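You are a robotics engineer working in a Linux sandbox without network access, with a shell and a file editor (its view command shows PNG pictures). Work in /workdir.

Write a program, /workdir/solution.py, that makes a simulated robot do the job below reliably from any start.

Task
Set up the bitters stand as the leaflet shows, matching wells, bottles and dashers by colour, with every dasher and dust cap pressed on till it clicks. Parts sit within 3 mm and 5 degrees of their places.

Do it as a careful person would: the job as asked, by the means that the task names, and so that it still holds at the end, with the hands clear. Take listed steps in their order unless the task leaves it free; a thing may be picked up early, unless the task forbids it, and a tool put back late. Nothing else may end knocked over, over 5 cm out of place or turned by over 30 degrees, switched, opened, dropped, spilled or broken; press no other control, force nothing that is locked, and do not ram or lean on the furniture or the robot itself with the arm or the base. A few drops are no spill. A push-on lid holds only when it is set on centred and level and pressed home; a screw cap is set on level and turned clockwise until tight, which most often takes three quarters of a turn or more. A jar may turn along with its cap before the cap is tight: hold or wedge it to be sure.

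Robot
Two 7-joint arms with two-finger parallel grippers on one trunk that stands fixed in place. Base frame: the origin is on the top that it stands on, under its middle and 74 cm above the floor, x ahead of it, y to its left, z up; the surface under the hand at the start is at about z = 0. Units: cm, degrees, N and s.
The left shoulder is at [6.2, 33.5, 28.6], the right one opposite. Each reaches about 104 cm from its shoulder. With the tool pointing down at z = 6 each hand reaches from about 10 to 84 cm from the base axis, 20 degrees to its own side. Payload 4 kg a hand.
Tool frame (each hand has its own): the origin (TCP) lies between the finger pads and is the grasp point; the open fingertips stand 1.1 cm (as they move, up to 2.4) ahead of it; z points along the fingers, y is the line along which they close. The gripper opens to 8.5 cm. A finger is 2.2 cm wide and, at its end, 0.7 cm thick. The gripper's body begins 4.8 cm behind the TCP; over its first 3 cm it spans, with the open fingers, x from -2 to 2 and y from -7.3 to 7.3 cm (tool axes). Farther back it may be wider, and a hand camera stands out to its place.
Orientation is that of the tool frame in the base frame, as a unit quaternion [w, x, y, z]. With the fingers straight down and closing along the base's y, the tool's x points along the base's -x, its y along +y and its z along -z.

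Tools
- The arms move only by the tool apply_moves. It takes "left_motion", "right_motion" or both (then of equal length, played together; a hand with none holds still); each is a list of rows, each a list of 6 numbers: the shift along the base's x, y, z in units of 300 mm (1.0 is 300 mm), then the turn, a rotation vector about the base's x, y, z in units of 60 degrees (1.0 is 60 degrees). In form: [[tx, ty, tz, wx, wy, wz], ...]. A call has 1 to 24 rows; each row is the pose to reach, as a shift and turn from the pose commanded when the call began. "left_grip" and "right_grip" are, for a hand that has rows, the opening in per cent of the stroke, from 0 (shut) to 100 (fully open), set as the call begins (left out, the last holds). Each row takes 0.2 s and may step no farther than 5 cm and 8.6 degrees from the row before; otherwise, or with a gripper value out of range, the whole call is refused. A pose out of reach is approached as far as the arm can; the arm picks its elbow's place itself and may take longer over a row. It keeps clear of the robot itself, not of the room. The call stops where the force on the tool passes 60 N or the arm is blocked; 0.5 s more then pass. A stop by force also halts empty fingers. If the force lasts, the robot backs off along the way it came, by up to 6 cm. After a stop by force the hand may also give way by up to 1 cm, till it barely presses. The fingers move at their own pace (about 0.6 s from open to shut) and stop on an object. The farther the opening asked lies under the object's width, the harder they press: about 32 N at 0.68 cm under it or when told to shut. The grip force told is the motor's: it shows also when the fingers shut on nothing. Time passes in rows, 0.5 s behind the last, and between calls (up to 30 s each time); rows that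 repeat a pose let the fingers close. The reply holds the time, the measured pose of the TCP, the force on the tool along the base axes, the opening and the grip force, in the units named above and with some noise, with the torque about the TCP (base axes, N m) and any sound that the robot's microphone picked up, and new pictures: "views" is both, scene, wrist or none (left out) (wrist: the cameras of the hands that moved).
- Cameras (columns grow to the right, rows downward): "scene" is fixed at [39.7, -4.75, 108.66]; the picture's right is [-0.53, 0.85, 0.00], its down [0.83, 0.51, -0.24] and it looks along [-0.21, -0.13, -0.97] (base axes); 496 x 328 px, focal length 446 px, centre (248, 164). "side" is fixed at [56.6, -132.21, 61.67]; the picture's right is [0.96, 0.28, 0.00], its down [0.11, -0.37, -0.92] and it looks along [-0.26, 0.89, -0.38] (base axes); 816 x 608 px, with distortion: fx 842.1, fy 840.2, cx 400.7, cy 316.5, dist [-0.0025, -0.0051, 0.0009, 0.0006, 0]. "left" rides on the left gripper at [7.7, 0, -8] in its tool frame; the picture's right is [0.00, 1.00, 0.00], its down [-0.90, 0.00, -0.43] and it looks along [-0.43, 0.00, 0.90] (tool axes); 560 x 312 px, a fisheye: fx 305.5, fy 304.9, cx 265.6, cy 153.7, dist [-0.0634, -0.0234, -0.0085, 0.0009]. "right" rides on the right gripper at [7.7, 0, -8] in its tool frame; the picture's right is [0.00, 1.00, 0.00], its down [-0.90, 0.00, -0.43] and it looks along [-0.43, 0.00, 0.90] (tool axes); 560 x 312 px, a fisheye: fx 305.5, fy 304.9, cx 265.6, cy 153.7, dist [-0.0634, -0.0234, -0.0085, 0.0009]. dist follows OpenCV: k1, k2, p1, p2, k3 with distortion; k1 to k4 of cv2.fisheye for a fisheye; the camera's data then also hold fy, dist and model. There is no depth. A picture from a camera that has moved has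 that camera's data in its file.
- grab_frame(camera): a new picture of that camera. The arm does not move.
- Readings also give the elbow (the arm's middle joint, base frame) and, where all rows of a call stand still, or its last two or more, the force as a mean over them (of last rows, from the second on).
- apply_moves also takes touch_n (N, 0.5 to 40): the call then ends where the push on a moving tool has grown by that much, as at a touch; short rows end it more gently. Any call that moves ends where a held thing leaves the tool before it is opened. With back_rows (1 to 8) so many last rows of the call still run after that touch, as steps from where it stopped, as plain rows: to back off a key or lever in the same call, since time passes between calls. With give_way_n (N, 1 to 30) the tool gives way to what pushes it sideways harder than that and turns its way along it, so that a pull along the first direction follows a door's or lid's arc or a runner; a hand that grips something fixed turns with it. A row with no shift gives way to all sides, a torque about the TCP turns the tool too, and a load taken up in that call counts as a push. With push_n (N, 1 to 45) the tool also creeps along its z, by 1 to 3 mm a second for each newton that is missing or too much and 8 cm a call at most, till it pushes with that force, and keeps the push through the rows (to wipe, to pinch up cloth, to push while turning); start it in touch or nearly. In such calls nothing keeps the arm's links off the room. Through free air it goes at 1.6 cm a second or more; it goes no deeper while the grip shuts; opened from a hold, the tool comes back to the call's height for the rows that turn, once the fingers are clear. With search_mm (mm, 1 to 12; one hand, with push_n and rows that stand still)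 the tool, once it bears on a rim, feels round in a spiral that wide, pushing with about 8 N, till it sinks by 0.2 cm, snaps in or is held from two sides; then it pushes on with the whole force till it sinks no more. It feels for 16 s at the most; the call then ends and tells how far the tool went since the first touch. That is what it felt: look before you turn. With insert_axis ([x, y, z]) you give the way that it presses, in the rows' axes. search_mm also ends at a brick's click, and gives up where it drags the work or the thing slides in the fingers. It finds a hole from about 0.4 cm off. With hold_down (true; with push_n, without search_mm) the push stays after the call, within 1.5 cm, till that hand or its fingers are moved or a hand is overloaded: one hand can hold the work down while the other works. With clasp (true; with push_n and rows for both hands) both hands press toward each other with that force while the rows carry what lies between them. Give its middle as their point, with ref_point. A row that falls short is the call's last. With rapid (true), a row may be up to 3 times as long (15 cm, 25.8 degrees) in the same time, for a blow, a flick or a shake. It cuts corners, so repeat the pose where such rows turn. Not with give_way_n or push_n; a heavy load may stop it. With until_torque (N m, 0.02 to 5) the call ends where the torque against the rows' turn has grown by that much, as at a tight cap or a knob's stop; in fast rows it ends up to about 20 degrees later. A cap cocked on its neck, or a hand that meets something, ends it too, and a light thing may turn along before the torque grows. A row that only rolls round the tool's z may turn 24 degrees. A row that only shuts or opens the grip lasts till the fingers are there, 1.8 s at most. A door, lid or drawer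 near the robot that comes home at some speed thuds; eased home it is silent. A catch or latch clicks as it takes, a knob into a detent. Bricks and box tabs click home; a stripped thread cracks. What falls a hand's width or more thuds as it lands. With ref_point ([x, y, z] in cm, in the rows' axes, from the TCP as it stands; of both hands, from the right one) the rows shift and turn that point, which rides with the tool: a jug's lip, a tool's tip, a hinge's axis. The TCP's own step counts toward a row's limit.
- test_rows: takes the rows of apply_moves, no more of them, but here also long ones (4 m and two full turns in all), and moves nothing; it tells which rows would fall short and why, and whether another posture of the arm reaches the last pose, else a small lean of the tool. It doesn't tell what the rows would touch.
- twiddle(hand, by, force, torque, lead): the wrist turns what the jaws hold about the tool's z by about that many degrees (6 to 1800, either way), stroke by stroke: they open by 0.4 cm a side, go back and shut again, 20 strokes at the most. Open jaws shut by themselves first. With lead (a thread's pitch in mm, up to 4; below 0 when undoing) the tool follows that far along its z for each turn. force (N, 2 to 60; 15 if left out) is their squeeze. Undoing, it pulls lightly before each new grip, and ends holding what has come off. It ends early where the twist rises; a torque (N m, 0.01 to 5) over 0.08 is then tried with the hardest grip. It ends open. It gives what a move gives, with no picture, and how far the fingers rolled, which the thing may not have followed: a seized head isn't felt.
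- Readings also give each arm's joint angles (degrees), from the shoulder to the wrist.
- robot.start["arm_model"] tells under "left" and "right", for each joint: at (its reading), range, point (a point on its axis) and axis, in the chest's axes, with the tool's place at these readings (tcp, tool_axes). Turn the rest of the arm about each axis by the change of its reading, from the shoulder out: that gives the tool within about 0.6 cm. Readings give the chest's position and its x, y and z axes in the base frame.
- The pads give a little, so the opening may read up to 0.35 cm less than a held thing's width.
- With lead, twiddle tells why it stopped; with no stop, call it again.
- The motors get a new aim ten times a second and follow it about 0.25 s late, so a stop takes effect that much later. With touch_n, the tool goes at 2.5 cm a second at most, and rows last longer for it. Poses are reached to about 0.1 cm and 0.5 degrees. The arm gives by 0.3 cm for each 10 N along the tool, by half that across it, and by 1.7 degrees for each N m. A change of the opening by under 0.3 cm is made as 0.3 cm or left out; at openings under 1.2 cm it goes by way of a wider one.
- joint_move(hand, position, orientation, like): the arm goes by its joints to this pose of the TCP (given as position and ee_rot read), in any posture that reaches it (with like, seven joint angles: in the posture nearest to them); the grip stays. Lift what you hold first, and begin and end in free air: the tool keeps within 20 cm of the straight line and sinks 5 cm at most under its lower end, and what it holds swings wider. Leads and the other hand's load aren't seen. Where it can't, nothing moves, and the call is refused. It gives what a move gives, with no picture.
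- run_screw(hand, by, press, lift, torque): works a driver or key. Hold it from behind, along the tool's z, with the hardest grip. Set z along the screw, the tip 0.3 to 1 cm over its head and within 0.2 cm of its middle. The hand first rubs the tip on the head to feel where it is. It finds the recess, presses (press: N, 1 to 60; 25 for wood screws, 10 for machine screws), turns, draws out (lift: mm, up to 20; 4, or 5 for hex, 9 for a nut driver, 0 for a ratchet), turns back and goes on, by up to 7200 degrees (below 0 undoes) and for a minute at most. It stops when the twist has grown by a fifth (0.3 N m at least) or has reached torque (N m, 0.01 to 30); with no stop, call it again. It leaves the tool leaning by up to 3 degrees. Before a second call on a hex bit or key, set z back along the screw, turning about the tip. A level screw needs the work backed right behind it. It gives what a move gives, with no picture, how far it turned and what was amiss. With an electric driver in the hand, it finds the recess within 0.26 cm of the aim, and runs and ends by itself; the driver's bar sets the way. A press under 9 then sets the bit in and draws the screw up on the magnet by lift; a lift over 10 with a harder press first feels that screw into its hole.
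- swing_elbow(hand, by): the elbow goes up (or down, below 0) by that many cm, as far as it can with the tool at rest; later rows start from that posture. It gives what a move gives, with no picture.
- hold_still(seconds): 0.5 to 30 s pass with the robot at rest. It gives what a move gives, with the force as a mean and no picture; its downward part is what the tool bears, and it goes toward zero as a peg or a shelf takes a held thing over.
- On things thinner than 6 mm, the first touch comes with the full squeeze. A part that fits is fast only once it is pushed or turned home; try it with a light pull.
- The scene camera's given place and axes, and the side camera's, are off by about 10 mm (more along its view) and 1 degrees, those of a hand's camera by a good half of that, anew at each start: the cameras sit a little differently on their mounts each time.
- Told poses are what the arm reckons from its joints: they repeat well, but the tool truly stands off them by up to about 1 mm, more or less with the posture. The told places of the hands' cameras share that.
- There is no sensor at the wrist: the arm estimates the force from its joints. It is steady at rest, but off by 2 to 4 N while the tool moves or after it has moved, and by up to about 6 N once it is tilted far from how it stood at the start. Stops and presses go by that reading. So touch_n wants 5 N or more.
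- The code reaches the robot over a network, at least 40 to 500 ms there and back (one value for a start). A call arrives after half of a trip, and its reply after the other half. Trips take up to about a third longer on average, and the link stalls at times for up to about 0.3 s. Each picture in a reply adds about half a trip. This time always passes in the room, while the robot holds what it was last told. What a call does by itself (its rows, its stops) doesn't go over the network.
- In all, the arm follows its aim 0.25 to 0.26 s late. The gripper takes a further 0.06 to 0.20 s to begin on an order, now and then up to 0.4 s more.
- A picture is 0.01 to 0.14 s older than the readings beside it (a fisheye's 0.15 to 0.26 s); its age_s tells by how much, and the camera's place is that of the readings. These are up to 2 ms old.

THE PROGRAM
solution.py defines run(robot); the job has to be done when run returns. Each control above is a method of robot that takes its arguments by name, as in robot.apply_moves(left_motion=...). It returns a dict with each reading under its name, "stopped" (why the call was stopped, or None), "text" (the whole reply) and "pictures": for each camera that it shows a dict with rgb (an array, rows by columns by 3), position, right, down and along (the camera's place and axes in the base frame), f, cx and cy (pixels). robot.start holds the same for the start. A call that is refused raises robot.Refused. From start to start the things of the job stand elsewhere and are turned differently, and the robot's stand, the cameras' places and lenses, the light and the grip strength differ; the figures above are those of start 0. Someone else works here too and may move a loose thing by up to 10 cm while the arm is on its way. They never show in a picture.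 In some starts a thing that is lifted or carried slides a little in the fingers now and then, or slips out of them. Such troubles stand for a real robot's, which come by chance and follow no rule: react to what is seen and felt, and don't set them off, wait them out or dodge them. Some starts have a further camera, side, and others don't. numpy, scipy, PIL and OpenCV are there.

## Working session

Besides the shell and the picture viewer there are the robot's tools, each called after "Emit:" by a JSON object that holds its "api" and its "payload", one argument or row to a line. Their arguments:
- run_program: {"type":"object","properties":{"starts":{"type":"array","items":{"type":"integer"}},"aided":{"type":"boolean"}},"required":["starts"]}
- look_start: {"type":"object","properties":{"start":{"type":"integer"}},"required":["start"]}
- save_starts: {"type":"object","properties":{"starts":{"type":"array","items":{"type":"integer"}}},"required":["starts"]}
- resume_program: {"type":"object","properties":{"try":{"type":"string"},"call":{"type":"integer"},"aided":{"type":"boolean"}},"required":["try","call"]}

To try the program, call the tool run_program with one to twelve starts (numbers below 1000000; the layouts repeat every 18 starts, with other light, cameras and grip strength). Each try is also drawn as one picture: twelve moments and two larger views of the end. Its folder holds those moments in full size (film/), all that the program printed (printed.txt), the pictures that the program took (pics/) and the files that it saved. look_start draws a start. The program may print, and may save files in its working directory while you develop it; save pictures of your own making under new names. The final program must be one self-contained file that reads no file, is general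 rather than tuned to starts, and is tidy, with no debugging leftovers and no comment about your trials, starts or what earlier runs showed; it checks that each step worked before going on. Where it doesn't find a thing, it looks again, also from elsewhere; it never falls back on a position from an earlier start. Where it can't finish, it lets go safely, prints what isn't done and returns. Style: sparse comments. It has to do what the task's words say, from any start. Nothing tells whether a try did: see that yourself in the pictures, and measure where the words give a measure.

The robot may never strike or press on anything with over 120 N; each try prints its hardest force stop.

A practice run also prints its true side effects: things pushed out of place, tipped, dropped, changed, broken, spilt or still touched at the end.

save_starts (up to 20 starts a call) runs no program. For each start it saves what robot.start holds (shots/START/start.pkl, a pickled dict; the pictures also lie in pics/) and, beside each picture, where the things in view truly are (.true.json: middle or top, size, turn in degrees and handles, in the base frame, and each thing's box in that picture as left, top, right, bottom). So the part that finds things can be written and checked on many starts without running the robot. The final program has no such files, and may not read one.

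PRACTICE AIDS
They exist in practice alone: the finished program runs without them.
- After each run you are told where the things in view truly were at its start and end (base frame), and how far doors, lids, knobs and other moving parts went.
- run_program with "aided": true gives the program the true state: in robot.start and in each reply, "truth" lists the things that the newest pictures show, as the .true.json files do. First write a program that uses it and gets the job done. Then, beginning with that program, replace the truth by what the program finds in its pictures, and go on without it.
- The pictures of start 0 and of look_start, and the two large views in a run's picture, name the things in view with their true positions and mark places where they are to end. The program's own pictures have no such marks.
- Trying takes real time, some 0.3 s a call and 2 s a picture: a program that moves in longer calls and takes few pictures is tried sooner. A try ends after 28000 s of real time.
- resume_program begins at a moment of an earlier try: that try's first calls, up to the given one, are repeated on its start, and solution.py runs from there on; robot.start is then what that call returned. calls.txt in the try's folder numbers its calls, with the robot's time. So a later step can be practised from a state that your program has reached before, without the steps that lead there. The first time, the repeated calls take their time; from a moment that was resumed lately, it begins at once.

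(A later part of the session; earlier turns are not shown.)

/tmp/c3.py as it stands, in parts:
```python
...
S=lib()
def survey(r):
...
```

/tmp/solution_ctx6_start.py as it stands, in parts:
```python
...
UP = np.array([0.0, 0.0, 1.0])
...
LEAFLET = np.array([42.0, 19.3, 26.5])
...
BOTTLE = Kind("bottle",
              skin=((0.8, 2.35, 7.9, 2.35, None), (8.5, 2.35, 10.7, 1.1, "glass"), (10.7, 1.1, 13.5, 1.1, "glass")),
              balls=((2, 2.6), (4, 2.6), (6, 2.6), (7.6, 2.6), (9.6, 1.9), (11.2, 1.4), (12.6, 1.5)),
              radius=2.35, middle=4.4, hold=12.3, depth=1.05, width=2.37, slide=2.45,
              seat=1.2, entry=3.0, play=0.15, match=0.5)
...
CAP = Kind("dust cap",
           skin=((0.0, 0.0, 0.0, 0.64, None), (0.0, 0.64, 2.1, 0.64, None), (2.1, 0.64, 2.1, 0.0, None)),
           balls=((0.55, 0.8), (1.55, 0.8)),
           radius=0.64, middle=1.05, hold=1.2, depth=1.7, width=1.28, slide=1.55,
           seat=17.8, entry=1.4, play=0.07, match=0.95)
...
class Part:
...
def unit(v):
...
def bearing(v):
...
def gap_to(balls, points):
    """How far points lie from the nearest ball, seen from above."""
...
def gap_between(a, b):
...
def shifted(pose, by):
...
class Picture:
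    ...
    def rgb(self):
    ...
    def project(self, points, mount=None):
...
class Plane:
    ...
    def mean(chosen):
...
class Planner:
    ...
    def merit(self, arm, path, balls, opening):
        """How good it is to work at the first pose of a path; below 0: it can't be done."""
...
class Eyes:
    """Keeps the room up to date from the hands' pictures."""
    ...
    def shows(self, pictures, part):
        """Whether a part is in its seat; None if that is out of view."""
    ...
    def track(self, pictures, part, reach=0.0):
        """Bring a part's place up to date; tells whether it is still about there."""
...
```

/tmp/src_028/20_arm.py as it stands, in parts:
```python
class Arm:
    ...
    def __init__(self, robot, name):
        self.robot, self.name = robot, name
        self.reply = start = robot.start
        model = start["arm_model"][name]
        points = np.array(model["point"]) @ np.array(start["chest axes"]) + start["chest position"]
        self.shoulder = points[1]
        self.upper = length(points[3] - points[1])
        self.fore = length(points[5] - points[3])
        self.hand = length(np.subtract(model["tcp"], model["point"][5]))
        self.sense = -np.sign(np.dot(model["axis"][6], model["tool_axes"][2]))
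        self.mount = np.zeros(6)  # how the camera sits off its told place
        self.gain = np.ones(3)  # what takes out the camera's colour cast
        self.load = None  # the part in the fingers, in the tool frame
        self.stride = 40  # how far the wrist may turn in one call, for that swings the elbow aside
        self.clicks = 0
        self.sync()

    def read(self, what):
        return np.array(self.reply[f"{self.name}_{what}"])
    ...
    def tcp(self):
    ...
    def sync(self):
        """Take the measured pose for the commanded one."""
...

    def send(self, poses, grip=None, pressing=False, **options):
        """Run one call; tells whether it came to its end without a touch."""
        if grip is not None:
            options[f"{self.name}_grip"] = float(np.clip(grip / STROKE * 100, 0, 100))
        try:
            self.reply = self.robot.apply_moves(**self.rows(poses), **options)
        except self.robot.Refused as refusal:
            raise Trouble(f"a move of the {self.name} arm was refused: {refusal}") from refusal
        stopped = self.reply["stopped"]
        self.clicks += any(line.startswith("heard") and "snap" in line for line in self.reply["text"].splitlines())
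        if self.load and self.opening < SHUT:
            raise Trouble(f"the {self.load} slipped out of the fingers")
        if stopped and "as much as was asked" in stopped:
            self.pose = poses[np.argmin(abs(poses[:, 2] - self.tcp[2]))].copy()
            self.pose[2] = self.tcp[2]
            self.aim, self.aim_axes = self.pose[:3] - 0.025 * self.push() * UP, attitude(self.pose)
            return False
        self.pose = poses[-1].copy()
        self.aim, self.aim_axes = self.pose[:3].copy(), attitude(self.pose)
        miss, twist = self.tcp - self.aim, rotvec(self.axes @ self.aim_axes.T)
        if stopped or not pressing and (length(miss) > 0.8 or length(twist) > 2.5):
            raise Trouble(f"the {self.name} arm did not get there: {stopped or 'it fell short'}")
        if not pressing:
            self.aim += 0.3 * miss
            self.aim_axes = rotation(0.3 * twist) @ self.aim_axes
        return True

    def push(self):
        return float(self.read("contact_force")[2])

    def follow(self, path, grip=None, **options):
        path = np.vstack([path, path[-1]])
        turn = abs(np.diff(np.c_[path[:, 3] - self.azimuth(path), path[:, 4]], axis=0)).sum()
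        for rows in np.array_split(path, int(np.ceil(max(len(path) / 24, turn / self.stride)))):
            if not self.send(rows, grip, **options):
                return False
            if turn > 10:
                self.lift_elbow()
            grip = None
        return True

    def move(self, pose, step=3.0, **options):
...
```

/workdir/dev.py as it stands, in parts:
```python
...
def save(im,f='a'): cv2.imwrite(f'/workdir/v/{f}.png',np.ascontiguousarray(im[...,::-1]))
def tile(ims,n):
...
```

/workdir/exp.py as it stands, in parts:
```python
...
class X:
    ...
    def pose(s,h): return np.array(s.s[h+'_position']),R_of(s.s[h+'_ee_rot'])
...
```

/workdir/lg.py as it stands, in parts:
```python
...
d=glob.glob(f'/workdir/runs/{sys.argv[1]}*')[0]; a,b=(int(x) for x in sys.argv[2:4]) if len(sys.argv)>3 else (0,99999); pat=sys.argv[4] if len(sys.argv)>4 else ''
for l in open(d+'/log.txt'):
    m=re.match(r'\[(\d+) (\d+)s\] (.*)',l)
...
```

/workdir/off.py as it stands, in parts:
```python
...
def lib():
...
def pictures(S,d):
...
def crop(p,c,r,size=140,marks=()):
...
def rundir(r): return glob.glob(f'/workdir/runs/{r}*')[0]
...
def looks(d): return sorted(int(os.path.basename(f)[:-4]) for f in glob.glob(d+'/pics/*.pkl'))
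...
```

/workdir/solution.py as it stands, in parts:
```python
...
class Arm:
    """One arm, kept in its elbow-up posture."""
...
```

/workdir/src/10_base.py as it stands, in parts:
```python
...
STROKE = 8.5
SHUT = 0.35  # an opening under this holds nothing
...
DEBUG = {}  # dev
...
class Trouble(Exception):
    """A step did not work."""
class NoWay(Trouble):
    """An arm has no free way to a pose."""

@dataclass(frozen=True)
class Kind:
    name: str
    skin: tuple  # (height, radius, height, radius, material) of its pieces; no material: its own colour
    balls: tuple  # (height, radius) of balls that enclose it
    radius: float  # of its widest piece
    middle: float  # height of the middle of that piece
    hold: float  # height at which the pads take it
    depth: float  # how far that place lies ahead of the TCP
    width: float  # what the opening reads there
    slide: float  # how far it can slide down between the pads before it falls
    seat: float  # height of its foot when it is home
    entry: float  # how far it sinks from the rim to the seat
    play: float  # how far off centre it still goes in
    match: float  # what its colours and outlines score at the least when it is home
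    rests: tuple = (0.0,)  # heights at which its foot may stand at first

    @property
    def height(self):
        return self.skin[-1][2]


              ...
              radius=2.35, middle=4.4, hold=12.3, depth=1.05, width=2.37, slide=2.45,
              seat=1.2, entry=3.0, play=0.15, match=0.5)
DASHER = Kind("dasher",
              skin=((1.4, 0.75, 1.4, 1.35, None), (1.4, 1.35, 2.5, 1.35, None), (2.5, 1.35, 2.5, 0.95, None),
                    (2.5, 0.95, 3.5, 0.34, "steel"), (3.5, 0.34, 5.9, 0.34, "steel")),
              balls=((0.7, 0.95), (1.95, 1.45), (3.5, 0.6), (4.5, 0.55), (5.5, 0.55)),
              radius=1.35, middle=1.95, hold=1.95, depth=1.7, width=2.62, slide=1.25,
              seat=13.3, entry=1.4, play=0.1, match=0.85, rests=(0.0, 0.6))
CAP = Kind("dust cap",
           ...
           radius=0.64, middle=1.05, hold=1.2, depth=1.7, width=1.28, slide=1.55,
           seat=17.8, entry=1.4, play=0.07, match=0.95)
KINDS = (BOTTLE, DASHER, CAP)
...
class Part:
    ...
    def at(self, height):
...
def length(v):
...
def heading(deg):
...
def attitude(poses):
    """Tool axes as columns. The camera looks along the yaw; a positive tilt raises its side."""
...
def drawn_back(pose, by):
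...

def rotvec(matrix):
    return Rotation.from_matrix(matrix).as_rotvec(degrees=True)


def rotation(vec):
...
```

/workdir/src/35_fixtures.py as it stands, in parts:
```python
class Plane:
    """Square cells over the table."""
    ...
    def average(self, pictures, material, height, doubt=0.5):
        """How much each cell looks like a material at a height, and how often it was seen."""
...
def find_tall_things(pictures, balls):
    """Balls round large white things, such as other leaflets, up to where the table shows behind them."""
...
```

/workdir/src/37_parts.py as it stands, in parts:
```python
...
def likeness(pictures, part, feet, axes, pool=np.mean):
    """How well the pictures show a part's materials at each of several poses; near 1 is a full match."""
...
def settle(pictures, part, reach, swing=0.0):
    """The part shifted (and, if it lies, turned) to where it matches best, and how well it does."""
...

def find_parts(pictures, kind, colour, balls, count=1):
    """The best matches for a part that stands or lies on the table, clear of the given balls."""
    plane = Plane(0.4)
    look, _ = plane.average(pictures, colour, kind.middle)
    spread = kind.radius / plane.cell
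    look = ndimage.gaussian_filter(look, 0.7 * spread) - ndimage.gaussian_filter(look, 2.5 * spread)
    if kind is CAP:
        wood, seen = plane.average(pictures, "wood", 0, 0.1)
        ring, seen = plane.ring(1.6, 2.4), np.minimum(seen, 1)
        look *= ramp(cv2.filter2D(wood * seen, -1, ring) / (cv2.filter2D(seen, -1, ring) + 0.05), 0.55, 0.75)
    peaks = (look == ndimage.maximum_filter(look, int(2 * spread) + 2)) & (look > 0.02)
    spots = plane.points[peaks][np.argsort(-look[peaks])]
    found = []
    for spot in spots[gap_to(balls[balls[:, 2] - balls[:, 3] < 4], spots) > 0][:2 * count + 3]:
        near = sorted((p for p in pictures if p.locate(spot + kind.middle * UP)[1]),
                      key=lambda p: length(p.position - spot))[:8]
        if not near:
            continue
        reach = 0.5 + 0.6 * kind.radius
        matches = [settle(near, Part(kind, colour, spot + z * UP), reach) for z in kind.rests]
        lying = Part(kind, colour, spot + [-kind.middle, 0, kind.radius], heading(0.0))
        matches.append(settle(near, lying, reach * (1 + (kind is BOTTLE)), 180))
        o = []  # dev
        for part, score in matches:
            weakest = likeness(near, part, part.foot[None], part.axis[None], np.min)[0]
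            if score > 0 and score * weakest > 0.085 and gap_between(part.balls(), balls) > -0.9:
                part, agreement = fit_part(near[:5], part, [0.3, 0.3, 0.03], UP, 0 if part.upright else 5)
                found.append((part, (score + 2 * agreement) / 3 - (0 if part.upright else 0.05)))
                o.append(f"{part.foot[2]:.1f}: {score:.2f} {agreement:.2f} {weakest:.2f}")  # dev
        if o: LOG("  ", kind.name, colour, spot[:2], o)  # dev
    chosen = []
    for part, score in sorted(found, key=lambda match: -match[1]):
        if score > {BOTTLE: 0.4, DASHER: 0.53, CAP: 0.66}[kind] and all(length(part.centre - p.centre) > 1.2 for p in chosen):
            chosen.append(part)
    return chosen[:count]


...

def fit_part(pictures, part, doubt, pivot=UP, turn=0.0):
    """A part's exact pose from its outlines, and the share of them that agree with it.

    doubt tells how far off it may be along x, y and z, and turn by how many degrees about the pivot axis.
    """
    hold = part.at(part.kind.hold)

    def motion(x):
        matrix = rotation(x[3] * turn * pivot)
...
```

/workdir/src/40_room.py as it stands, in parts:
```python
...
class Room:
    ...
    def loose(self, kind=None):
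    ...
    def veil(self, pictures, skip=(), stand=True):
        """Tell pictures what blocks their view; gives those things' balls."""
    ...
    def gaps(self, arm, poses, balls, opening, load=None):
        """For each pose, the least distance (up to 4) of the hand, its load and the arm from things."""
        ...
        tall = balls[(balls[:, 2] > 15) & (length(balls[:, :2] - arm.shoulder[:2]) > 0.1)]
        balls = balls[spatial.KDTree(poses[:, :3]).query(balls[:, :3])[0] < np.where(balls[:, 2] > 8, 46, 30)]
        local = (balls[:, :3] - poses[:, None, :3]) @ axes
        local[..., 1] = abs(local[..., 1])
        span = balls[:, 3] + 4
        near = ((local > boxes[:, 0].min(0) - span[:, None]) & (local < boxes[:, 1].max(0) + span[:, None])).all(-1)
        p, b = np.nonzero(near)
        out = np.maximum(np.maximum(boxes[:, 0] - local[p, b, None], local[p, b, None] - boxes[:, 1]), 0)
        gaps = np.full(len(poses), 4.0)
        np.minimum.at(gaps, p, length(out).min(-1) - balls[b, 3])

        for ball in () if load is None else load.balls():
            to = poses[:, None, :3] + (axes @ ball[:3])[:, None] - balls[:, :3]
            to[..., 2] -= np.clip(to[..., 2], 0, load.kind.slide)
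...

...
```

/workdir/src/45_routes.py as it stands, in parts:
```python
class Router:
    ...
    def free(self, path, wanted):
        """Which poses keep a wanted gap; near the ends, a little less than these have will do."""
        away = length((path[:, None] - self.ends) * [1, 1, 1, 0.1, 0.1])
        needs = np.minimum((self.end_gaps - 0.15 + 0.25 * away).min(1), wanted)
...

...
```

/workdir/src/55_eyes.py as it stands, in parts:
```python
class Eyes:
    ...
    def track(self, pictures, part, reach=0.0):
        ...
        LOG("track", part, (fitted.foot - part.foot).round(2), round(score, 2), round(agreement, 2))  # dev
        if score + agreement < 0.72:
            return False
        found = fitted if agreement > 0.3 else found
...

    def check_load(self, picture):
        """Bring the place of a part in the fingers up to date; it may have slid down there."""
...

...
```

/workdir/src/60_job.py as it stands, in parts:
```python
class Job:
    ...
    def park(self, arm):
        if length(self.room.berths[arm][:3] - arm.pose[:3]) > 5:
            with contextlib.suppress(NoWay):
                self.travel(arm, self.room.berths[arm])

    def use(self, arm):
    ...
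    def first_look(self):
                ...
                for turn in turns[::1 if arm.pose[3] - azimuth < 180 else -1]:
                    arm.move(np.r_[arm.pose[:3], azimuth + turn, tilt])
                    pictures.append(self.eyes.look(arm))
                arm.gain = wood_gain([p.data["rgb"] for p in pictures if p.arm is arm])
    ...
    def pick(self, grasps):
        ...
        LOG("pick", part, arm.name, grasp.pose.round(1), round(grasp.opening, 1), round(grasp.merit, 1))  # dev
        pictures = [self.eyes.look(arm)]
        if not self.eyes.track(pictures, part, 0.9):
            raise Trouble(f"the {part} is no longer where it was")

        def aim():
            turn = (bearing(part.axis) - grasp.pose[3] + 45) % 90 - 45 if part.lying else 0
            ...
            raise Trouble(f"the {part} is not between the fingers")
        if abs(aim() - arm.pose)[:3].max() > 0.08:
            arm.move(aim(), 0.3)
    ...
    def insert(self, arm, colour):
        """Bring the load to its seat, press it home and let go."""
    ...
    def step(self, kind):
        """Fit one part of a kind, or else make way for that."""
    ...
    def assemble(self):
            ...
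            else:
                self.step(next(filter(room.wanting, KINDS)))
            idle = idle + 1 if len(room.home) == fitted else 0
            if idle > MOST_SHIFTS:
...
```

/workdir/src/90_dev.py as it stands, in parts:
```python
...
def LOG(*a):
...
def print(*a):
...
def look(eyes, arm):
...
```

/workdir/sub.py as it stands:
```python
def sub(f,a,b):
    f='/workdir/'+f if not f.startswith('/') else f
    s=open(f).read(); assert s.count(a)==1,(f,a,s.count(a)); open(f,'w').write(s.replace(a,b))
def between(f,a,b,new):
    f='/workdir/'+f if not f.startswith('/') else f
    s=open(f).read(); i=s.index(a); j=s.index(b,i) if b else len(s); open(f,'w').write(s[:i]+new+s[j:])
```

View /workdir/v/a.png

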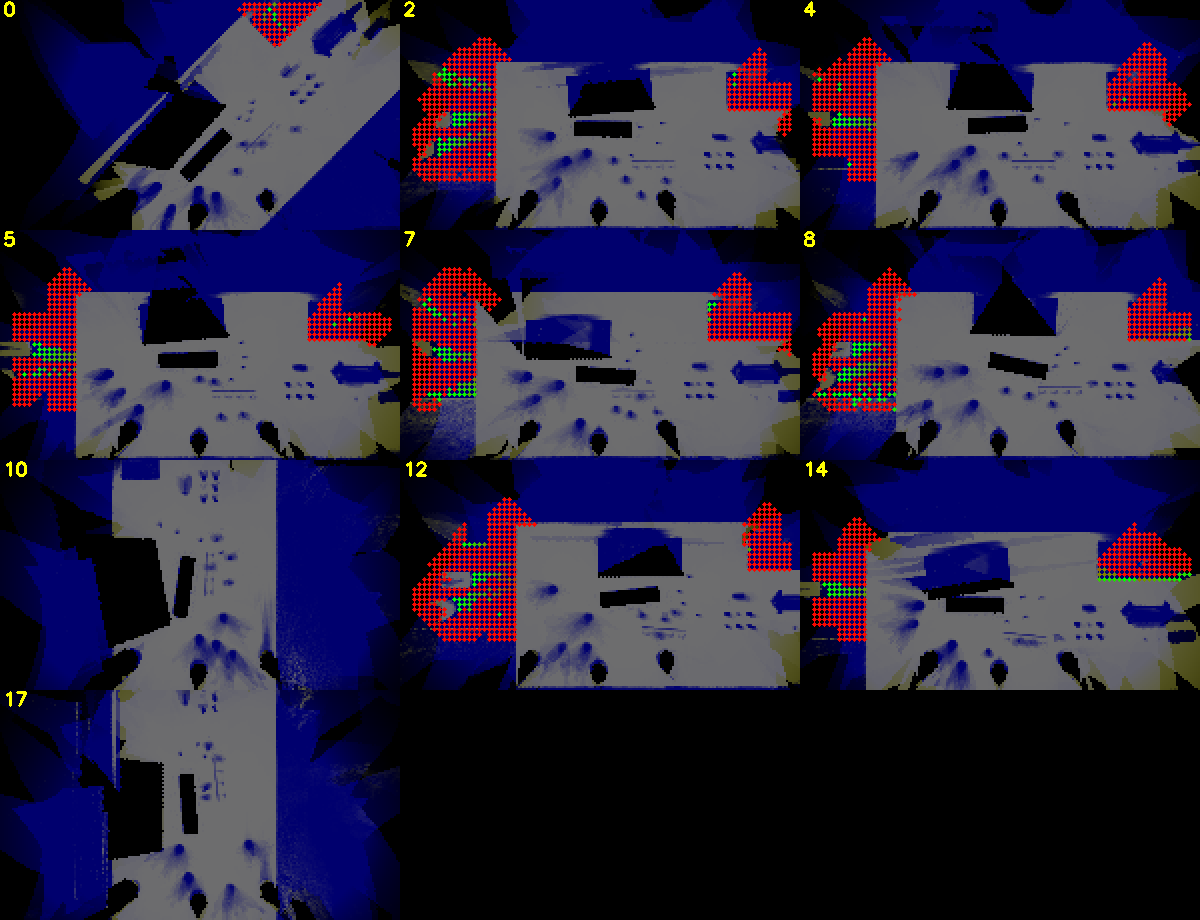

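```bash
cd /workdir && cat > /tmp/e2.py <<'E'
from sub import *
between('src/35_fixtures.py','def find_tall_things','def find_block','''def find_tall_things(pictures, balls):
    """A fence of balls round large white things, such as other leaflets, up to where the table shows behind them."""
    plane, heights = Plane(2.5, (15, 105), (-85, 85)), np.arange(1, LEAFLET[2] + 1, 2.5)
    solid = np.array([plane.average(pictures, "wood", z, 0.1)[0] < 0.5 for z in heights])
    near = ndimage.distance_transform_edt(solid[0]) < 5
    solid[0] &= gap_to(balls, plane.points) > 5
    white = ndimage.binary_opening(solid[0] & (plane.average(pictures, "paper", 0, 0.1)[0] > 0.5))
    solid[0] = ndimage.binary_dilation(white, iterations=5, mask=solid[0])
    solid = np.logical_and.accumulate(solid)
    fence = solid & near & ~ndimage.binary_erosion(solid, border_value=1) & (np.indices(solid.shape).sum(0) % 2 == 0)
    points = (plane.points + np.multiply.outer(heights, UP)[:, None, None])[fence]
    return np.c_[points, np.full(len(points), 3.0)]


''')
E
./py /tmp/e2.py; ./py /tmp/c4.py; cat > /tmp/c5.py <<'E'
import sys; sys.path.insert(0,'/tmp')
from c3 import *
# leaning poses of earlier runs against the new model
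for r,n in (('028_start44',314),('029_start37',154),('029_start39',137),('029_start44',190),('029_start41',173)):
    P,room=survey(r); room.parts=[]; room.block=None; B=S.find_tall_things(P,room.veil(P))
    n=max(k for k in looks(rundir(r)) if k<=n+1); p,_=look(S,r,n); arm=room.arms[1]
    A=p.axes; pose=np.r_[p.tcp,S.bearing(A[:,1])-90,np.degrees(np.arctan2(A[2,0],-A[2,2]))]
    print(r,n,pose,room.gaps(arm,np.array([pose,S.shifted(pose,-3*S.UP)]),np.vstack([B,S.MAST]),2.0))
E
./py /tmp/c5.py
```

```text
36 159 1.0 27.69472711612105
38 622 1.14 23.2512364942317
40 429 1.04 15.16235490920612
41 387 1.05 12.241009547709323
43 495 1.12 21.822486009845747
44 619 1.11 11.889995785430555
46 0 1.01 0
48 578 1.02 14.408367171865093
50 309 1.12 19.974142998280225
53 0 1.12 0
028_start44 314 [ 49.36 -44.41   5.76 -74.92  60.03] [-7.37 -8.78]Traceback (most recent call last):
  File "/tmp/c5.py", line 5, in <module>
    P,room=survey(r); room.parts=[]; room.block=None; B=S.find_tall_things(P,room.veil(P))
           ~~~~~~^^^
  File "/tmp/c3.py", line 5, in survey
    d=rundir(r); n0=int(sorted(glob.glob(d+'/state_*.pkl'))[0][-8:-4]); st=state_before(r,n0)
                        ~~~~~~~~~~~~~~~~~~~~~~~~~~~~~~~~~~~^^^
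IndexError: list index out of range
```

```bash
cd /workdir && cat > /tmp/e3.py <<'E'
from sub import *
sub('src/20_arm.py','''        self.clicks = 0
        self.sync()
''','''        self.clicks = 0
        self.bumps = []  # poses at which it met something
        self.sync()
''')
between('src/20_arm.py','    def send(self','    def push(self','''    def send(self, poses, grip=None, pressing=False, **options):
        """Run one call; tells whether it came to its end without a touch."""
        if grip is not None:
            options[f"{self.name}_grip"] = float(np.clip(grip / STROKE * 100, 0, 100))
        try:
            self.reply = self.robot.apply_moves(**self.rows(poses), **options)
        except self.robot.Refused as refusal:
            raise Trouble(f"a move of the {self.name} arm was refused: {refusal}") from refusal
        stopped, lines = self.reply["stopped"], self.reply["text"].splitlines()
        self.clicks += any(line.startswith("heard") and "snap" in line for line in lines)
        if self.load and self.opening < SHUT:
            raise Trouble(f"the {self.load} slipped out of the fingers")
        leant = next((line for line in lines if self.name in line and "leant on" in line), None)
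        if stopped and "as much as was asked" in stopped and not leant:
            self.pose = poses[np.argmin(abs(poses[:, 2] - self.tcp[2]))].copy()
            self.pose[2] = self.tcp[2]
            self.aim, self.aim_axes = self.pose[:3] - 0.025 * self.push() * UP, attitude(self.pose)
            return False
        miss, twist = self.tcp - poses[-1, :3], rotvec(self.axes @ attitude(poses[-1]).T)
        if leant or stopped or not pressing and (length(miss) > 0.8 or length(twist) > 2.5):
            self.back_off(np.vstack([self.pose, poses]))
            raise NoWay(f"the {self.name} arm did not get there: {leant or stopped or 'it fell short'}")
        self.pose = poses[-1].copy()
        self.aim, self.aim_axes = self.pose[:3].copy(), attitude(self.pose)
        if not pressing:
            self.aim += 0.3 * miss
            self.aim_axes = rotation(0.3 * twist) @ self.aim_axes
        return True

    def back_off(self, way):
        """Go back along a way on which the arm met something."""
        self.sync()
        self.bumps.append(self.pose.copy())
        passed = max(np.argmin(apart(way, self.pose)), 1)
        path = between([self.pose, *way[:passed][::-1]], 3.0)
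        with contextlib.suppress(self.robot.Refused):
            for rows in np.array_split(path, len(path) // 24 + 1):
                self.reply = self.robot.apply_moves(**self.rows(rows))
                self.sync()

''')
sub('src/10_base.py','''def rotvec(matrix):''','''def apart(a, b):
    """How far two poses are from each other, with ten degrees for a cm."""
    return length((a - b) * [1, 1, 1, 0.1, 0.1])


def rotvec(matrix):''')
sub('src/45_routes.py','''length((path[:, None] - self.ends) * [1, 1, 1, 0.1, 0.1])''','''apart(path[:, None], self.ends)''')
sub('src/40_room.py','''        gaps = np.full(len(poses), 4.0)
''','''        gaps = np.min([np.full(len(poses), 4.0)] + [apart(poses, bump) - 3 for bump in arm.bumps], 0)
''')
sub('src/60_job.py','''                    arm.move(np.r_[arm.pose[:3], azimuth + turn, tilt])
''','''                    with contextlib.suppress(NoWay):
                        arm.move(np.r_[arm.pose[:3], azimuth + turn, tilt])
''')
E
./py /tmp/e3.py; sed -n '/def recover/,/def assemble/p' src/60_job.py
cat > /tmp/c6.py <<'E'
from off import *
import re
S=lib()
def samples():
    out=[]
    for d in sorted(glob.glob('/workdir/runs/02[89]_start*')):
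        r=os.path.basename(d); L=open(d+'/log.txt').read().splitlines(); ls=looks(d)
        for i,l in enumerate(L):
            m=re.match(r'\[(\d+) \d+s\] (.*)',l)
            if not m: continue
            n=int(m[1])
            if m[2].startswith('SAMPLE') and '48' not in r[-2:]: out.append((r,n,1))
            if r.startswith('028') and m[2].startswith('track black') and i+1<len(L) and '] grip' in L[i+1]: out.append((r,n,0))
    return out
if __name__=='__main__':
  ims=[];D=[]
  for r,n,y in samples():
    p,room=look(S,r,n); part=min(room.loose(S.CAP),key=lambda q:S.length(q.centre-p.tcp))
    if part.lying: continue
    if part.axis[2]<0: part.foot,part.axis=part.at(2.1),S.UP
    room.veil([p],[part]); ok=S.Eyes(None,room).track([p],part)
    top=part.at(2.1); g=p.rgb.mean(-1)
    def ring(rad): 
        uv=p.project(top+rad*S.heading(np.arange(0,360,15.))).astype('f4'); return cv2.remap(g,uv[None],None,cv2.INTER_LINEAR)[0]
    prof=[np.median(ring(x)) for x in (0.1,0.2,0.3,0.4,0.5,0.58)]
    D.append((r,n,y,p,part))
    im=crop(p,top,1.2,96); im=(255*(im/255.)**0.6).astype('u1'); cv2.putText(im,f'{len(ims)}',(1,10),0,.4,(255,255*(1-y),0),1); ims.append(im)
    print(len(ims)-1,r[-2:],y,int(ok),np.round(prof).astype(int).tolist(),end=' | ' if len(ims)%3 else '\n')
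  save(tile(ims,12))
E
./py /tmp/c6.py
```

```text
    def recover(self):
        """Put down what is in the fingers and take the hands up."""
        for arm in self.arms:
            arm.reply = arm.robot.hold_still(seconds=1)
            arm.sync()
            arm.lift_elbow()
            if arm.load and arm.opening > SHUT:
                self.put_away(arm)
            arm.load = None
            if arm.pose[2] < 19:
                arm.move(drawn_back(arm.pose, 5), 1.5, pressing=True)

    def prepare(self):
        if self.calibrated:
            self.recover()
        self.survey([] if self.calibrated else self.calibrate(self.first_look()))

    def assemble(self):
0 36 0 1 [27, 27, 27, 27, 28, 35] | 1 36 0 1 [4, 4, 4, 3, 5, 6] | 2 36 0 1 [5, 4, 4, 4, 5, 6]
3 36 0 1 [8, 8, 8, 7, 7, 10] | 4 38 0 1 [3, 4, 4, 3, 4, 7] | 5 38 0 1 [11, 10, 10, 9, 9, 14]
6 38 0 1 [12, 12, 13, 13, 13, 22] | 7 38 0 1 [24, 24, 25, 24, 25, 25] | 8 40 0 1 [3, 3, 2, 2, 2, 4]
9 40 0 1 [11, 12, 12, 11, 9, 12] | 10 40 0 1 [9, 11, 12, 12, 9, 14] | 11 40 0 1 [36, 37, 38, 37, 34, 38]
12 41 0 1 [31, 32, 34, 33, 23, 19] | 13 41 0 1 [23, 22, 23, 21, 14, 20] | 14 41 0 1 [34, 33, 32, 29, 21, 29]
15 41 0 1 [2, 3, 3, 3, 3, 15] | 16 43 0 1 [1, 2, 2, 2, 2, 5] | 17 43 0 1 [11, 12, 12, 11, 10, 20]
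18 43 0 1 [5, 6, 6, 7, 7, 14] | 19 43 0 1 [4, 3, 3, 3, 2, 10] | 20 44 0 1 [23, 23, 24, 24, 18, 17]
21 44 0 1 [37, 37, 37, 36, 23, 16] | 22 44 0 1 [34, 34, 35, 33, 27, 26] | 23 44 0 1 [31, 30, 31, 32, 30, 27]
24 46 0 1 [1, 1, 2, 2, 2, 7] | 25 46 0 1 [3, 3, 2, 3, 3, 11] | 26 46 0 1 [10, 9, 10, 10, 8, 24]
27 46 0 1 [23, 23, 25, 25, 21, 19] | 28 48 0 1 [25, 25, 26, 25, 24, 27] | 29 48 0 1 [31, 31, 32, 32, 30, 32]
30 48 0 1 [35, 36, 36, 35, 29, 34] | 31 48 0 1 [30, 29, 29, 31, 31, 25] | 32 53 0 0 [2, 2, 2, 2, 3, 6]
33 53 0 1 [7, 6, 6, 7, 7, 21] | 34 53 0 1 [21, 23, 23, 24, 33, 46] | 35 53 0 1 [28, 29, 29, 31, 46, 63]
36 36 1 1 [0, 0, 1, 2, 4, 12] | 37 36 1 1 [1, 1, 1, 5, 6, 9] | 38 36 1 1 [43, 36, 28, 27, 32, 45]
39 36 1 1 [0, 0, 2, 8, 17, 18] | 40 37 1 1 [0, 1, 1, 3, 7, 6] | 41 37 1 1 [1, 2, 3, 11, 24, 29]
42 37 1 1 [15, 17, 18, 33, 49, 55] | 43 37 1 1 [0, 0, 1, 1, 7, 12] | 44 39 1 1 [1, 1, 1, 2, 8, 10]
45 39 1 1 [1, 3, 5, 15, 30, 36] | 46 39 1 1 [11, 14, 17, 28, 44, 49] | 47 39 1 1 [0, 1, 1, 4, 11, 15]
48 40 1 1 [1, 0, 2, 9, 24, 23] | 49 40 1 1 [2, 2, 4, 14, 32, 37] | 50 40 1 1 [41, 27, 25, 37, 53, 59]
51 40 1 0 [32, 42, 53, 62, 59, 58] | 52 44 1 1 [0, 0, 0, 4, 8, 12] | 53 44 1 1 [1, 1, 4, 15, 33, 38]
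54 44 1 1 [13, 14, 14, 27, 46, 51] | 55 44 1 1 [0, 0, 1, 2, 7, 13] | 56 53 1 1 [1, 1, 2, 7, 12, 14]
57 53 1 1 [1, 1, 4, 9, 17, 22] | 58 53 1 1 [26, 22, 21, 29, 36, 40] | 59 53 1 0 [1, 0, 1, 1, 3, 4]
```

View /workdir/v/a.png

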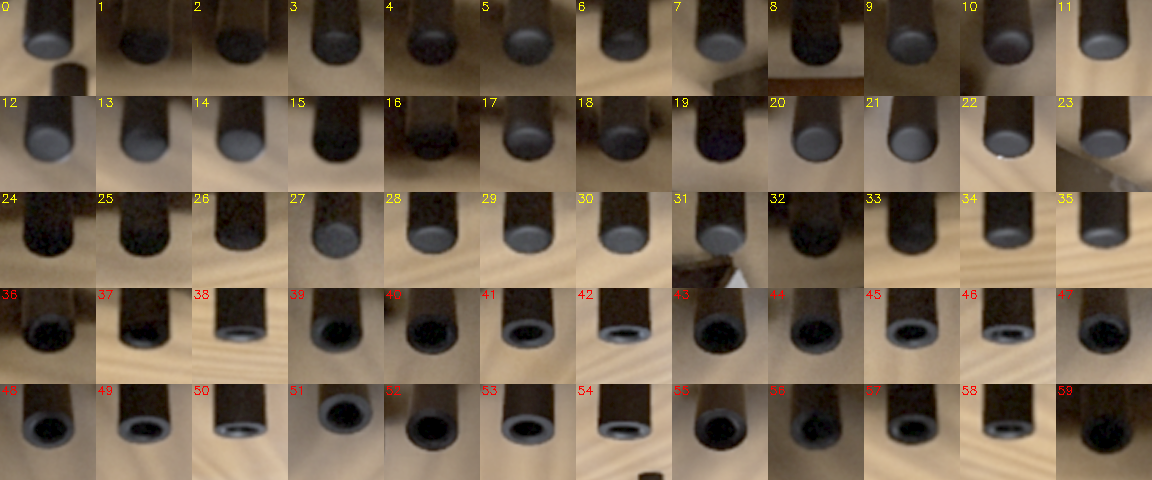

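```bash
cd /workdir && cat > /tmp/e4.py <<'E'
from sub import *
sub('src/37_parts.py','''def fit_part(pictures''','''def is_reversed(picture, cap):
    """Whether a cap is the other way round than thought, told by the dark bore in the end that shows."""
    view = unit(picture.position - cap.centre)
    rise = view @ cap.axis
    front = unit(view - rise * cap.axis)
    spokes = heading(np.arange(-90, 91, 15))[:, :2] @ [front, np.cross(cap.axis, front)]
    points = cap.at(CAP.height * (rise > 0)) + np.multiply.outer([0.05, 0.15, 0.48, 0.52], spokes)
    grey = cv2.remap(picture.rgb.mean(-1), picture.project(points).astype(np.float32), None, cv2.INTER_LINEAR)
    contrast = (np.median(grey[2:]) + 3) / (np.median(grey[:2]) + 3)
    DEBUG["bore"] = rise, contrast, np.median(grey[2:])  # dev
    return abs(rise) > 0.4 and (contrast > 1.5 if rise > 0 else contrast < 1.15 and np.median(grey[2:]) > 10)


def fit_part(pictures''')
E
./py /tmp/e4.py; cat > /tmp/c7.py <<'E'
import sys; sys.path.insert(0,'/tmp')
from c6 import *
S.LOG=lambda *a: S.DEBUG.__setitem__('log',a)
k=0
for r,n,y in samples():
    p,room=look(S,r,n); part=min(room.loose(S.CAP),key=lambda q:S.length(q.centre-p.tcp))
    if part.lying: continue
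    if part.axis[2]<0: part.foot,part.axis=part.at(2.1),S.UP
    room.veil([p],[part]); ok=S.Eyes(None,room).track([p],part); tr=S.DEBUG['log'][-2:]
    v=S.is_reversed(p,part); k+=1
    print(k-1,y,int(v),'%.2f %.2f %2.0f'%S.DEBUG['bore'],'(%.2f %.2f)'%tr,end=' | ' if k%4 else '\n')
E
./py /tmp/c7.py
```

```text
0 0 0 0.60 0.97 26 (0.77 0.83) | 1 0 0 0.79 1.11  4 (0.17 0.59) | 2 0 0 0.79 0.85  3 (0.17 0.63) | 3 0 0 0.80 1.05  8 (0.77 0.95)
4 0 0 0.82 1.35  6 (0.33 0.71) | 5 0 0 0.82 1.40 17 (0.38 0.71) | 6 0 0 0.65 0.87  9 (0.76 0.63) | 7 0 0 0.64 1.05 25 (0.92 0.88)
8 0 0 0.79 1.02  3 (0.53 0.49) | 9 0 0 0.79 1.30 16 (0.39 0.80) | 10 0 1 0.79 1.57 18 (0.50 0.90) | 11 0 0 0.60 0.97 34 (0.96 0.85)
12 0 0 0.82 0.77 23 (0.49 0.78) | 13 0 0 0.82 0.55 11 (0.80 0.76) | 14 0 0 0.82 0.45 12 (0.85 0.88) | 15 0 0 0.82 1.09  3 (0.81 0.59)
16 0 0 0.78 1.13  2 (0.17 0.56) | 17 0 1 0.79 1.54 20 (0.71 0.78) | 18 0 1 0.79 1.61 11 (0.31 0.80) | 19 0 0 0.79 0.72  2 (0.60 0.54)
20 0 0 0.83 0.83 18 (0.80 0.85) | 21 0 0 0.82 0.57 19 (0.57 0.95) | 22 0 0 0.66 0.75 24 (0.96 0.88) | 23 0 0 0.65 0.85 26 (0.90 0.80)
24 0 0 0.75 1.29  3 (0.59 0.49) | 25 0 0 0.75 0.96  3 (0.57 0.51) | 26 0 0 0.56 0.72  6 (0.78 0.78) | 27 0 0 0.82 0.83 19 (0.79 0.98)
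28 0 0 0.66 0.98 24 (0.96 0.93) | 29 0 0 0.66 1.01 31 (0.96 0.93) | 30 0 0 0.66 0.77 26 (0.96 0.85) | 31 0 0 0.67 1.09 33 (0.93 0.88)
32 0 0 0.82 1.01  2 (0.17 0.39) | 33 0 0 0.66 1.10  6 (0.77 0.56) | 34 0 0 0.44 1.29 28 (0.95 0.80) | 35 0 0 0.43 1.27 36 (0.96 0.93)
36 1 1 0.78 2.53  5 (0.23 0.68) | 37 1 0 0.59 1.48  2 (0.76 0.59) | 38 1 0 0.37 0.62 21 (0.96 0.85) | 39 1 1 0.78 2.40  5 (0.78 0.95)
40 1 1 0.81 1.90  4 (0.62 0.95) | 41 1 1 0.62 5.47 17 (0.77 0.71) | 42 1 1 0.41 3.93 39 (0.96 0.85) | 43 1 1 0.81 3.47  8 (0.42 0.88)
44 1 1 0.82 2.11  6 (0.64 0.93) | 45 1 1 0.62 6.25 22 (0.96 0.83) | 46 1 1 0.42 4.10 34 (0.96 0.95) | 47 1 1 0.81 4.32 12 (0.65 0.93)
48 1 1 0.77 4.47 14 (0.60 0.90) | 49 1 1 0.58 5.83 23 (0.87 0.80) | 50 1 0 0.37 1.00 35 (0.96 0.80) | 51 1 0 0.77 0.82 20 (0.23 0.22)
52 1 1 0.83 2.74  6 (0.59 0.90) | 53 1 1 0.63 7.46 24 (0.86 0.80) | 54 1 1 0.42 3.29 35 (0.96 0.88) | 55 1 1 0.82 4.61 11 (0.57 0.90)
56 1 1 0.81 1.60  4 (0.35 0.93) | 57 1 1 0.63 4.92 15 (0.84 0.95) | 58 1 0 0.43 1.17 24 (0.92 0.88) | 59 1 1 0.82 1.66  3 (0.17 0.39)
```

```bash
cd /workdir && cat > /tmp/e5.py <<'E'
from sub import *
between('src/37_parts.py','def is_reversed','def fit_part(pictures','''def is_reversed(picture, cap):
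    """Whether a cap is the other way round than thought, told by the dark bore in the end that shows."""
    view = unit(picture.position - cap.centre)
    rise = view @ cap.axis
    front = unit(view - rise * cap.axis)
    spokes = heading(np.arange(0, 360, 15))[:, :2] @ [front, np.cross(cap.axis, front)]
    pixels = picture.project(cap.at(CAP.height * (rise > 0)) + np.multiply.outer([0.15, 0.5], spokes))
    middle, rim = np.median(cv2.remap(picture.rgb.mean(-1), pixels.astype(np.float32), None, cv2.INTER_LINEAR), 1) + 2
    DEBUG["bore"] = rise, rim / middle, rim  # dev
    LOG("bore", np.round(DEBUG["bore"], 2))  # dev
    return abs(rise) > 0.5 and (rim > 1.6 * middle if rise > 0 else 12 < middle and rim < 1.2 * middle)


''')
between('src/37_parts.py','def find_parts(','    plane = Plane(0.4)','''def postures(pictures, kind, colour, spot, balls):
    """The ways in which a part may stand or lie near a spot, clear of the given balls, each with its merit."""
    reach = 0.5 + 0.6 * kind.radius
    matches = [settle(pictures, Part(kind, colour, spot + z * UP), reach) for z in kind.rests]
    lying = Part(kind, colour, spot + [-kind.middle, 0, kind.radius], heading(0.0))
    for part, score in [*matches, settle(pictures, lying, reach * (1 + (kind is BOTTLE)), 180)]:
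        weakest = likeness(pictures, part, part.foot[None], part.axis[None], np.min)[0]
        if score > 0 and score * weakest > 0.085 and gap_between(part.balls(), balls) > -0.9:
            part, agreement = fit_part(pictures[:5], part, [0.3, 0.3, 0.03], UP, 5 * part.lying)
            LOG("  ", kind.name, colour, part.foot.round(1), f"{score:.2f} {agreement:.2f} {weakest:.2f}")  # dev
            yield part, (score + 2 * agreement) / 3 - 0.05 * part.lying


def find_parts(pictures, kind, colour, balls, count=1):
    """The best matches for a part that stands or lies on the table, clear of the given balls."""
''')
between('src/37_parts.py','''        if not near:
            continue''','''    chosen = []
    for part, score in sorted''','''        if near:
            found += postures(near, kind, colour, spot, balls)
''')
sub('src/55_eyes.py','''        if score + agreement < 0.72:
''','''        if score + agreement < (0.5 if part.kind is CAP and not reach else 0.72):
''')
E
./py /tmp/e5.py; ./py /tmp/c7.py | awk -F'|' '{for(i=1;i<=NF;i++){split($i,a," "); if(a[2]!=a[3]||(a[2]==0&&a[5]>1.2)||(a[2]==1&&a[5]<2.2)) print $i}}'
cat > /tmp/c8.py <<'E'
from off import *
import re
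S=lib()
for d in sorted(glob.glob('/workdir/runs/02[89]_start*')):
    r=os.path.basename(d); L=open(d+'/log.txt').read().splitlines()
    for i,l in enumerate(L):
        m=re.match(r'\[(\d+) \d+s\] pick black dust cap \w+ \[(.*?)\]',l)
        if not m: continue
        n=int(m[1])+1; pose=np.array(m[2].split(),float)
        if n not in looks(d): continue
        p,room=look(S,r,n); part=min(room.loose(S.CAP),key=lambda q:S.length(q.centre-pose[:3]))
        balls=room.veil([p],[part])
        M=list(S.postures([p],S.CAP,'black',part.centre*[1,1,0],balls))
        up=max([m for q,m in M if not q.lying]+[0]); ly=max([m for q,m in M if q.lying]+[0])
        own,other=(ly,up) if part.lying else (up,ly)
        if other>own-0.1: print(r,n,'L' if part.lying else 'U',pose[4],round(up,2),round(ly,2))
E
./py /tmp/c8.py
```

```text
 2 0 0 0.79 1.21  7 (0.17 0.63) 
16 0 0 0.78 1.24  4 (0.17 0.56) 
24 0 0 0.75 1.31  4 (0.59 0.49) 
 34 0 0 0.44 1.43 34 (0.95 0.80) 
 35 0 0 0.43 1.60 48 (0.96 0.93)
 38 1 0 0.37 0.81 34 (0.96 0.85) 
 42 1 0 0.41 2.76 50 (0.96 0.85) 
 46 1 0 0.42 3.45 46 (0.96 0.95) 
 50 1 0 0.37 1.50 54 (0.96 0.80) 
 51 1 0 0.77 1.60 61 (0.23 0.22)
 54 1 0 0.42 3.03 48 (0.96 0.88) 
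 58 1 0 0.43 1.45 37 (0.92 0.88) 
028_start53 588 U -30.0 0.9 0.87
028_start53 682 U -30.0 0.88 0.86
029_start36 126 U -30.0 0.92 0.89
029_start37 124 U -30.0 0.91 0.88
029_start37 148 L -30.0 0.91 0.9
029_start39 122 U -30.0 0.92 0.88
029_start39 148 L -30.0 0.91 0.9
029_start40 141 L -30.0 0.96 0.89
029_start41 122 U -30.0 0.93 0.86
029_start41 149 L -30.0 0.87 0.9
029_start44 122 U -30.0 0.93 0.9
029_start44 177 U -30.0 0.89 0.84
029_start44 201 L -30.0 0.9 0.89
029_start48 122 U -30.0 0.91 0.85
029_start48 147 L -30.0 0.84 0.9
029_start48 204 U 45.0 0.59 0.86
029_start48 232 L 45.0 0.89 0.41
029_start53 137 U -30.0 0.9 0.85
```

```bash
cd /workdir && cat > /tmp/e6.py <<'E'
from sub import *
between('src/37_parts.py','def is_reversed','def fit_part(pictures','''def is_reversed(picture, cap):
    """Whether the dark bore of a cap shows in what is thought to be its top."""
    view = unit(picture.position - cap.centre)
    side = unit(np.cross(cap.axis, view))
    spokes = heading(np.arange(0, 360, 15))[:, :2] @ [side, np.cross(cap.axis, side)]
    pixels = picture.project(cap.at(CAP.height) + np.multiply.outer([0.15, 0.5], spokes))
    middle, rim = np.median(cv2.remap(picture.rgb.mean(-1), pixels.astype(np.float32), None, cv2.INTER_LINEAR), 1) + 2
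    DEBUG["bore"] = view @ cap.axis, rim / middle, rim  # dev
    LOG("bore", np.round(DEBUG["bore"], 2))  # dev
    return view @ cap.axis > 0.5 and rim > 1.6 * middle


''')
sub('src/10_base.py','''@dataclass(frozen=True)
class Kind:''','''class Rethink(Exception):
    """A part is in another posture than the plan was made for."""


@dataclass(frozen=True)
class Kind:''')
sub('src/55_eyes.py','''    def check_load(self''','''    def check_posture(self, picture, cap):
        """From afar, a lying cap is much like a standing one; tells whether a near look bears the record out."""
        found = postures([picture], CAP, cap.colour, cap.centre * [1, 1, 0], self.room.veil([picture], [cap]))
        best, merit = max(found, key=lambda match: match[1] + 0.15 * (match[0].lying == cap.lying), default=(cap, 0))
        if merit < CAP.least or best.lying == cap.lying:
            return True
        cap.foot, cap.axis = best.foot, best.axis
        return False

    def check_load(self''')
sub('src/37_parts.py','''if score > {BOTTLE: 0.4, DASHER: 0.53, CAP: 0.66}[kind] and''','''if score > kind.least and''')
sub('src/10_base.py','''    match: float  # what''','''    least: float  # the least merit with which it is found on the table
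    match: float  # what''')
sub('src/10_base.py','play=0.15, match','play=0.15, least=0.4, match')
sub('src/10_base.py','play=0.1, match','play=0.1, least=0.53, match')
sub('src/10_base.py','play=0.07, match','play=0.07, least=0.66, match')
sub('src/60_job.py','''        pictures = [self.eyes.look(arm)]
        if not self.eyes.track(pictures, part, 0.9):''','''        pictures = [self.eyes.look(arm)]
        if part.kind is CAP and not self.eyes.check_posture(pictures[0], part):
            LOG("PRINT other posture")  # dev
            raise Rethink
        if not self.eyes.track(pictures, part, 0.9):''')
sub('src/60_job.py','''        if abs(aim() - arm.pose)[:3].max() > 0.08:''','''        if part.kind is CAP and is_reversed(pictures[-1], part):
            part.foot, part.axis = part.at(CAP.height), -part.axis
            arm.move(drawn_back(arm.pose, 5), 1.5)
            LOG("PRINT reversed")  # dev
            raise Rethink
        if abs(aim() - arm.pose)[:3].max() > 0.08:''')
sub('src/60_job.py','''                self.step(next(filter(room.wanting, KINDS)))
''','''                with contextlib.suppress(Rethink):
                    self.step(next(filter(room.wanting, KINDS)))
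''')
E
./py /tmp/e6.py; python3 build.py; python3 -c "import ast;ast.parse(open('/workdir/solution.py').read())"; grep -h "Setback" runs/02[2-8]*/log.txt | sed 's/.*Setback: //; s/red\|green\|yellow\|purple\|black//' | sort | uniq -c | sort -rn | cut -c1-140; ls -d runs/02[2-8]* | wc -l
```

```text
      6 the  bottle is no longer where it was.
      4 no dasher is within reach.
      3 the spot for the  dasher is not free.
      3 the  dust cap is no longer where it was.
      2 there is no way to carry the  dasher.
      2 there is no way to carry the  bottle.
      2 the right arm did not get there: it fell short.
      2 the fingers did not close on the  dasher.
      2 the  dasher is not between the fingers.
      2 no dust cap is within reach.
      1 the right arm did not get there: stopped in row 1 (right hand): the held thing left the tool; the commanded pose is now the measu on
      1 the  dasher is not where it belongs.
      1 the  dasher is no longer where it was.
      1 the  bottle slipped out of the fingers.
      1 the  bottle is not where it belongs.
28
```

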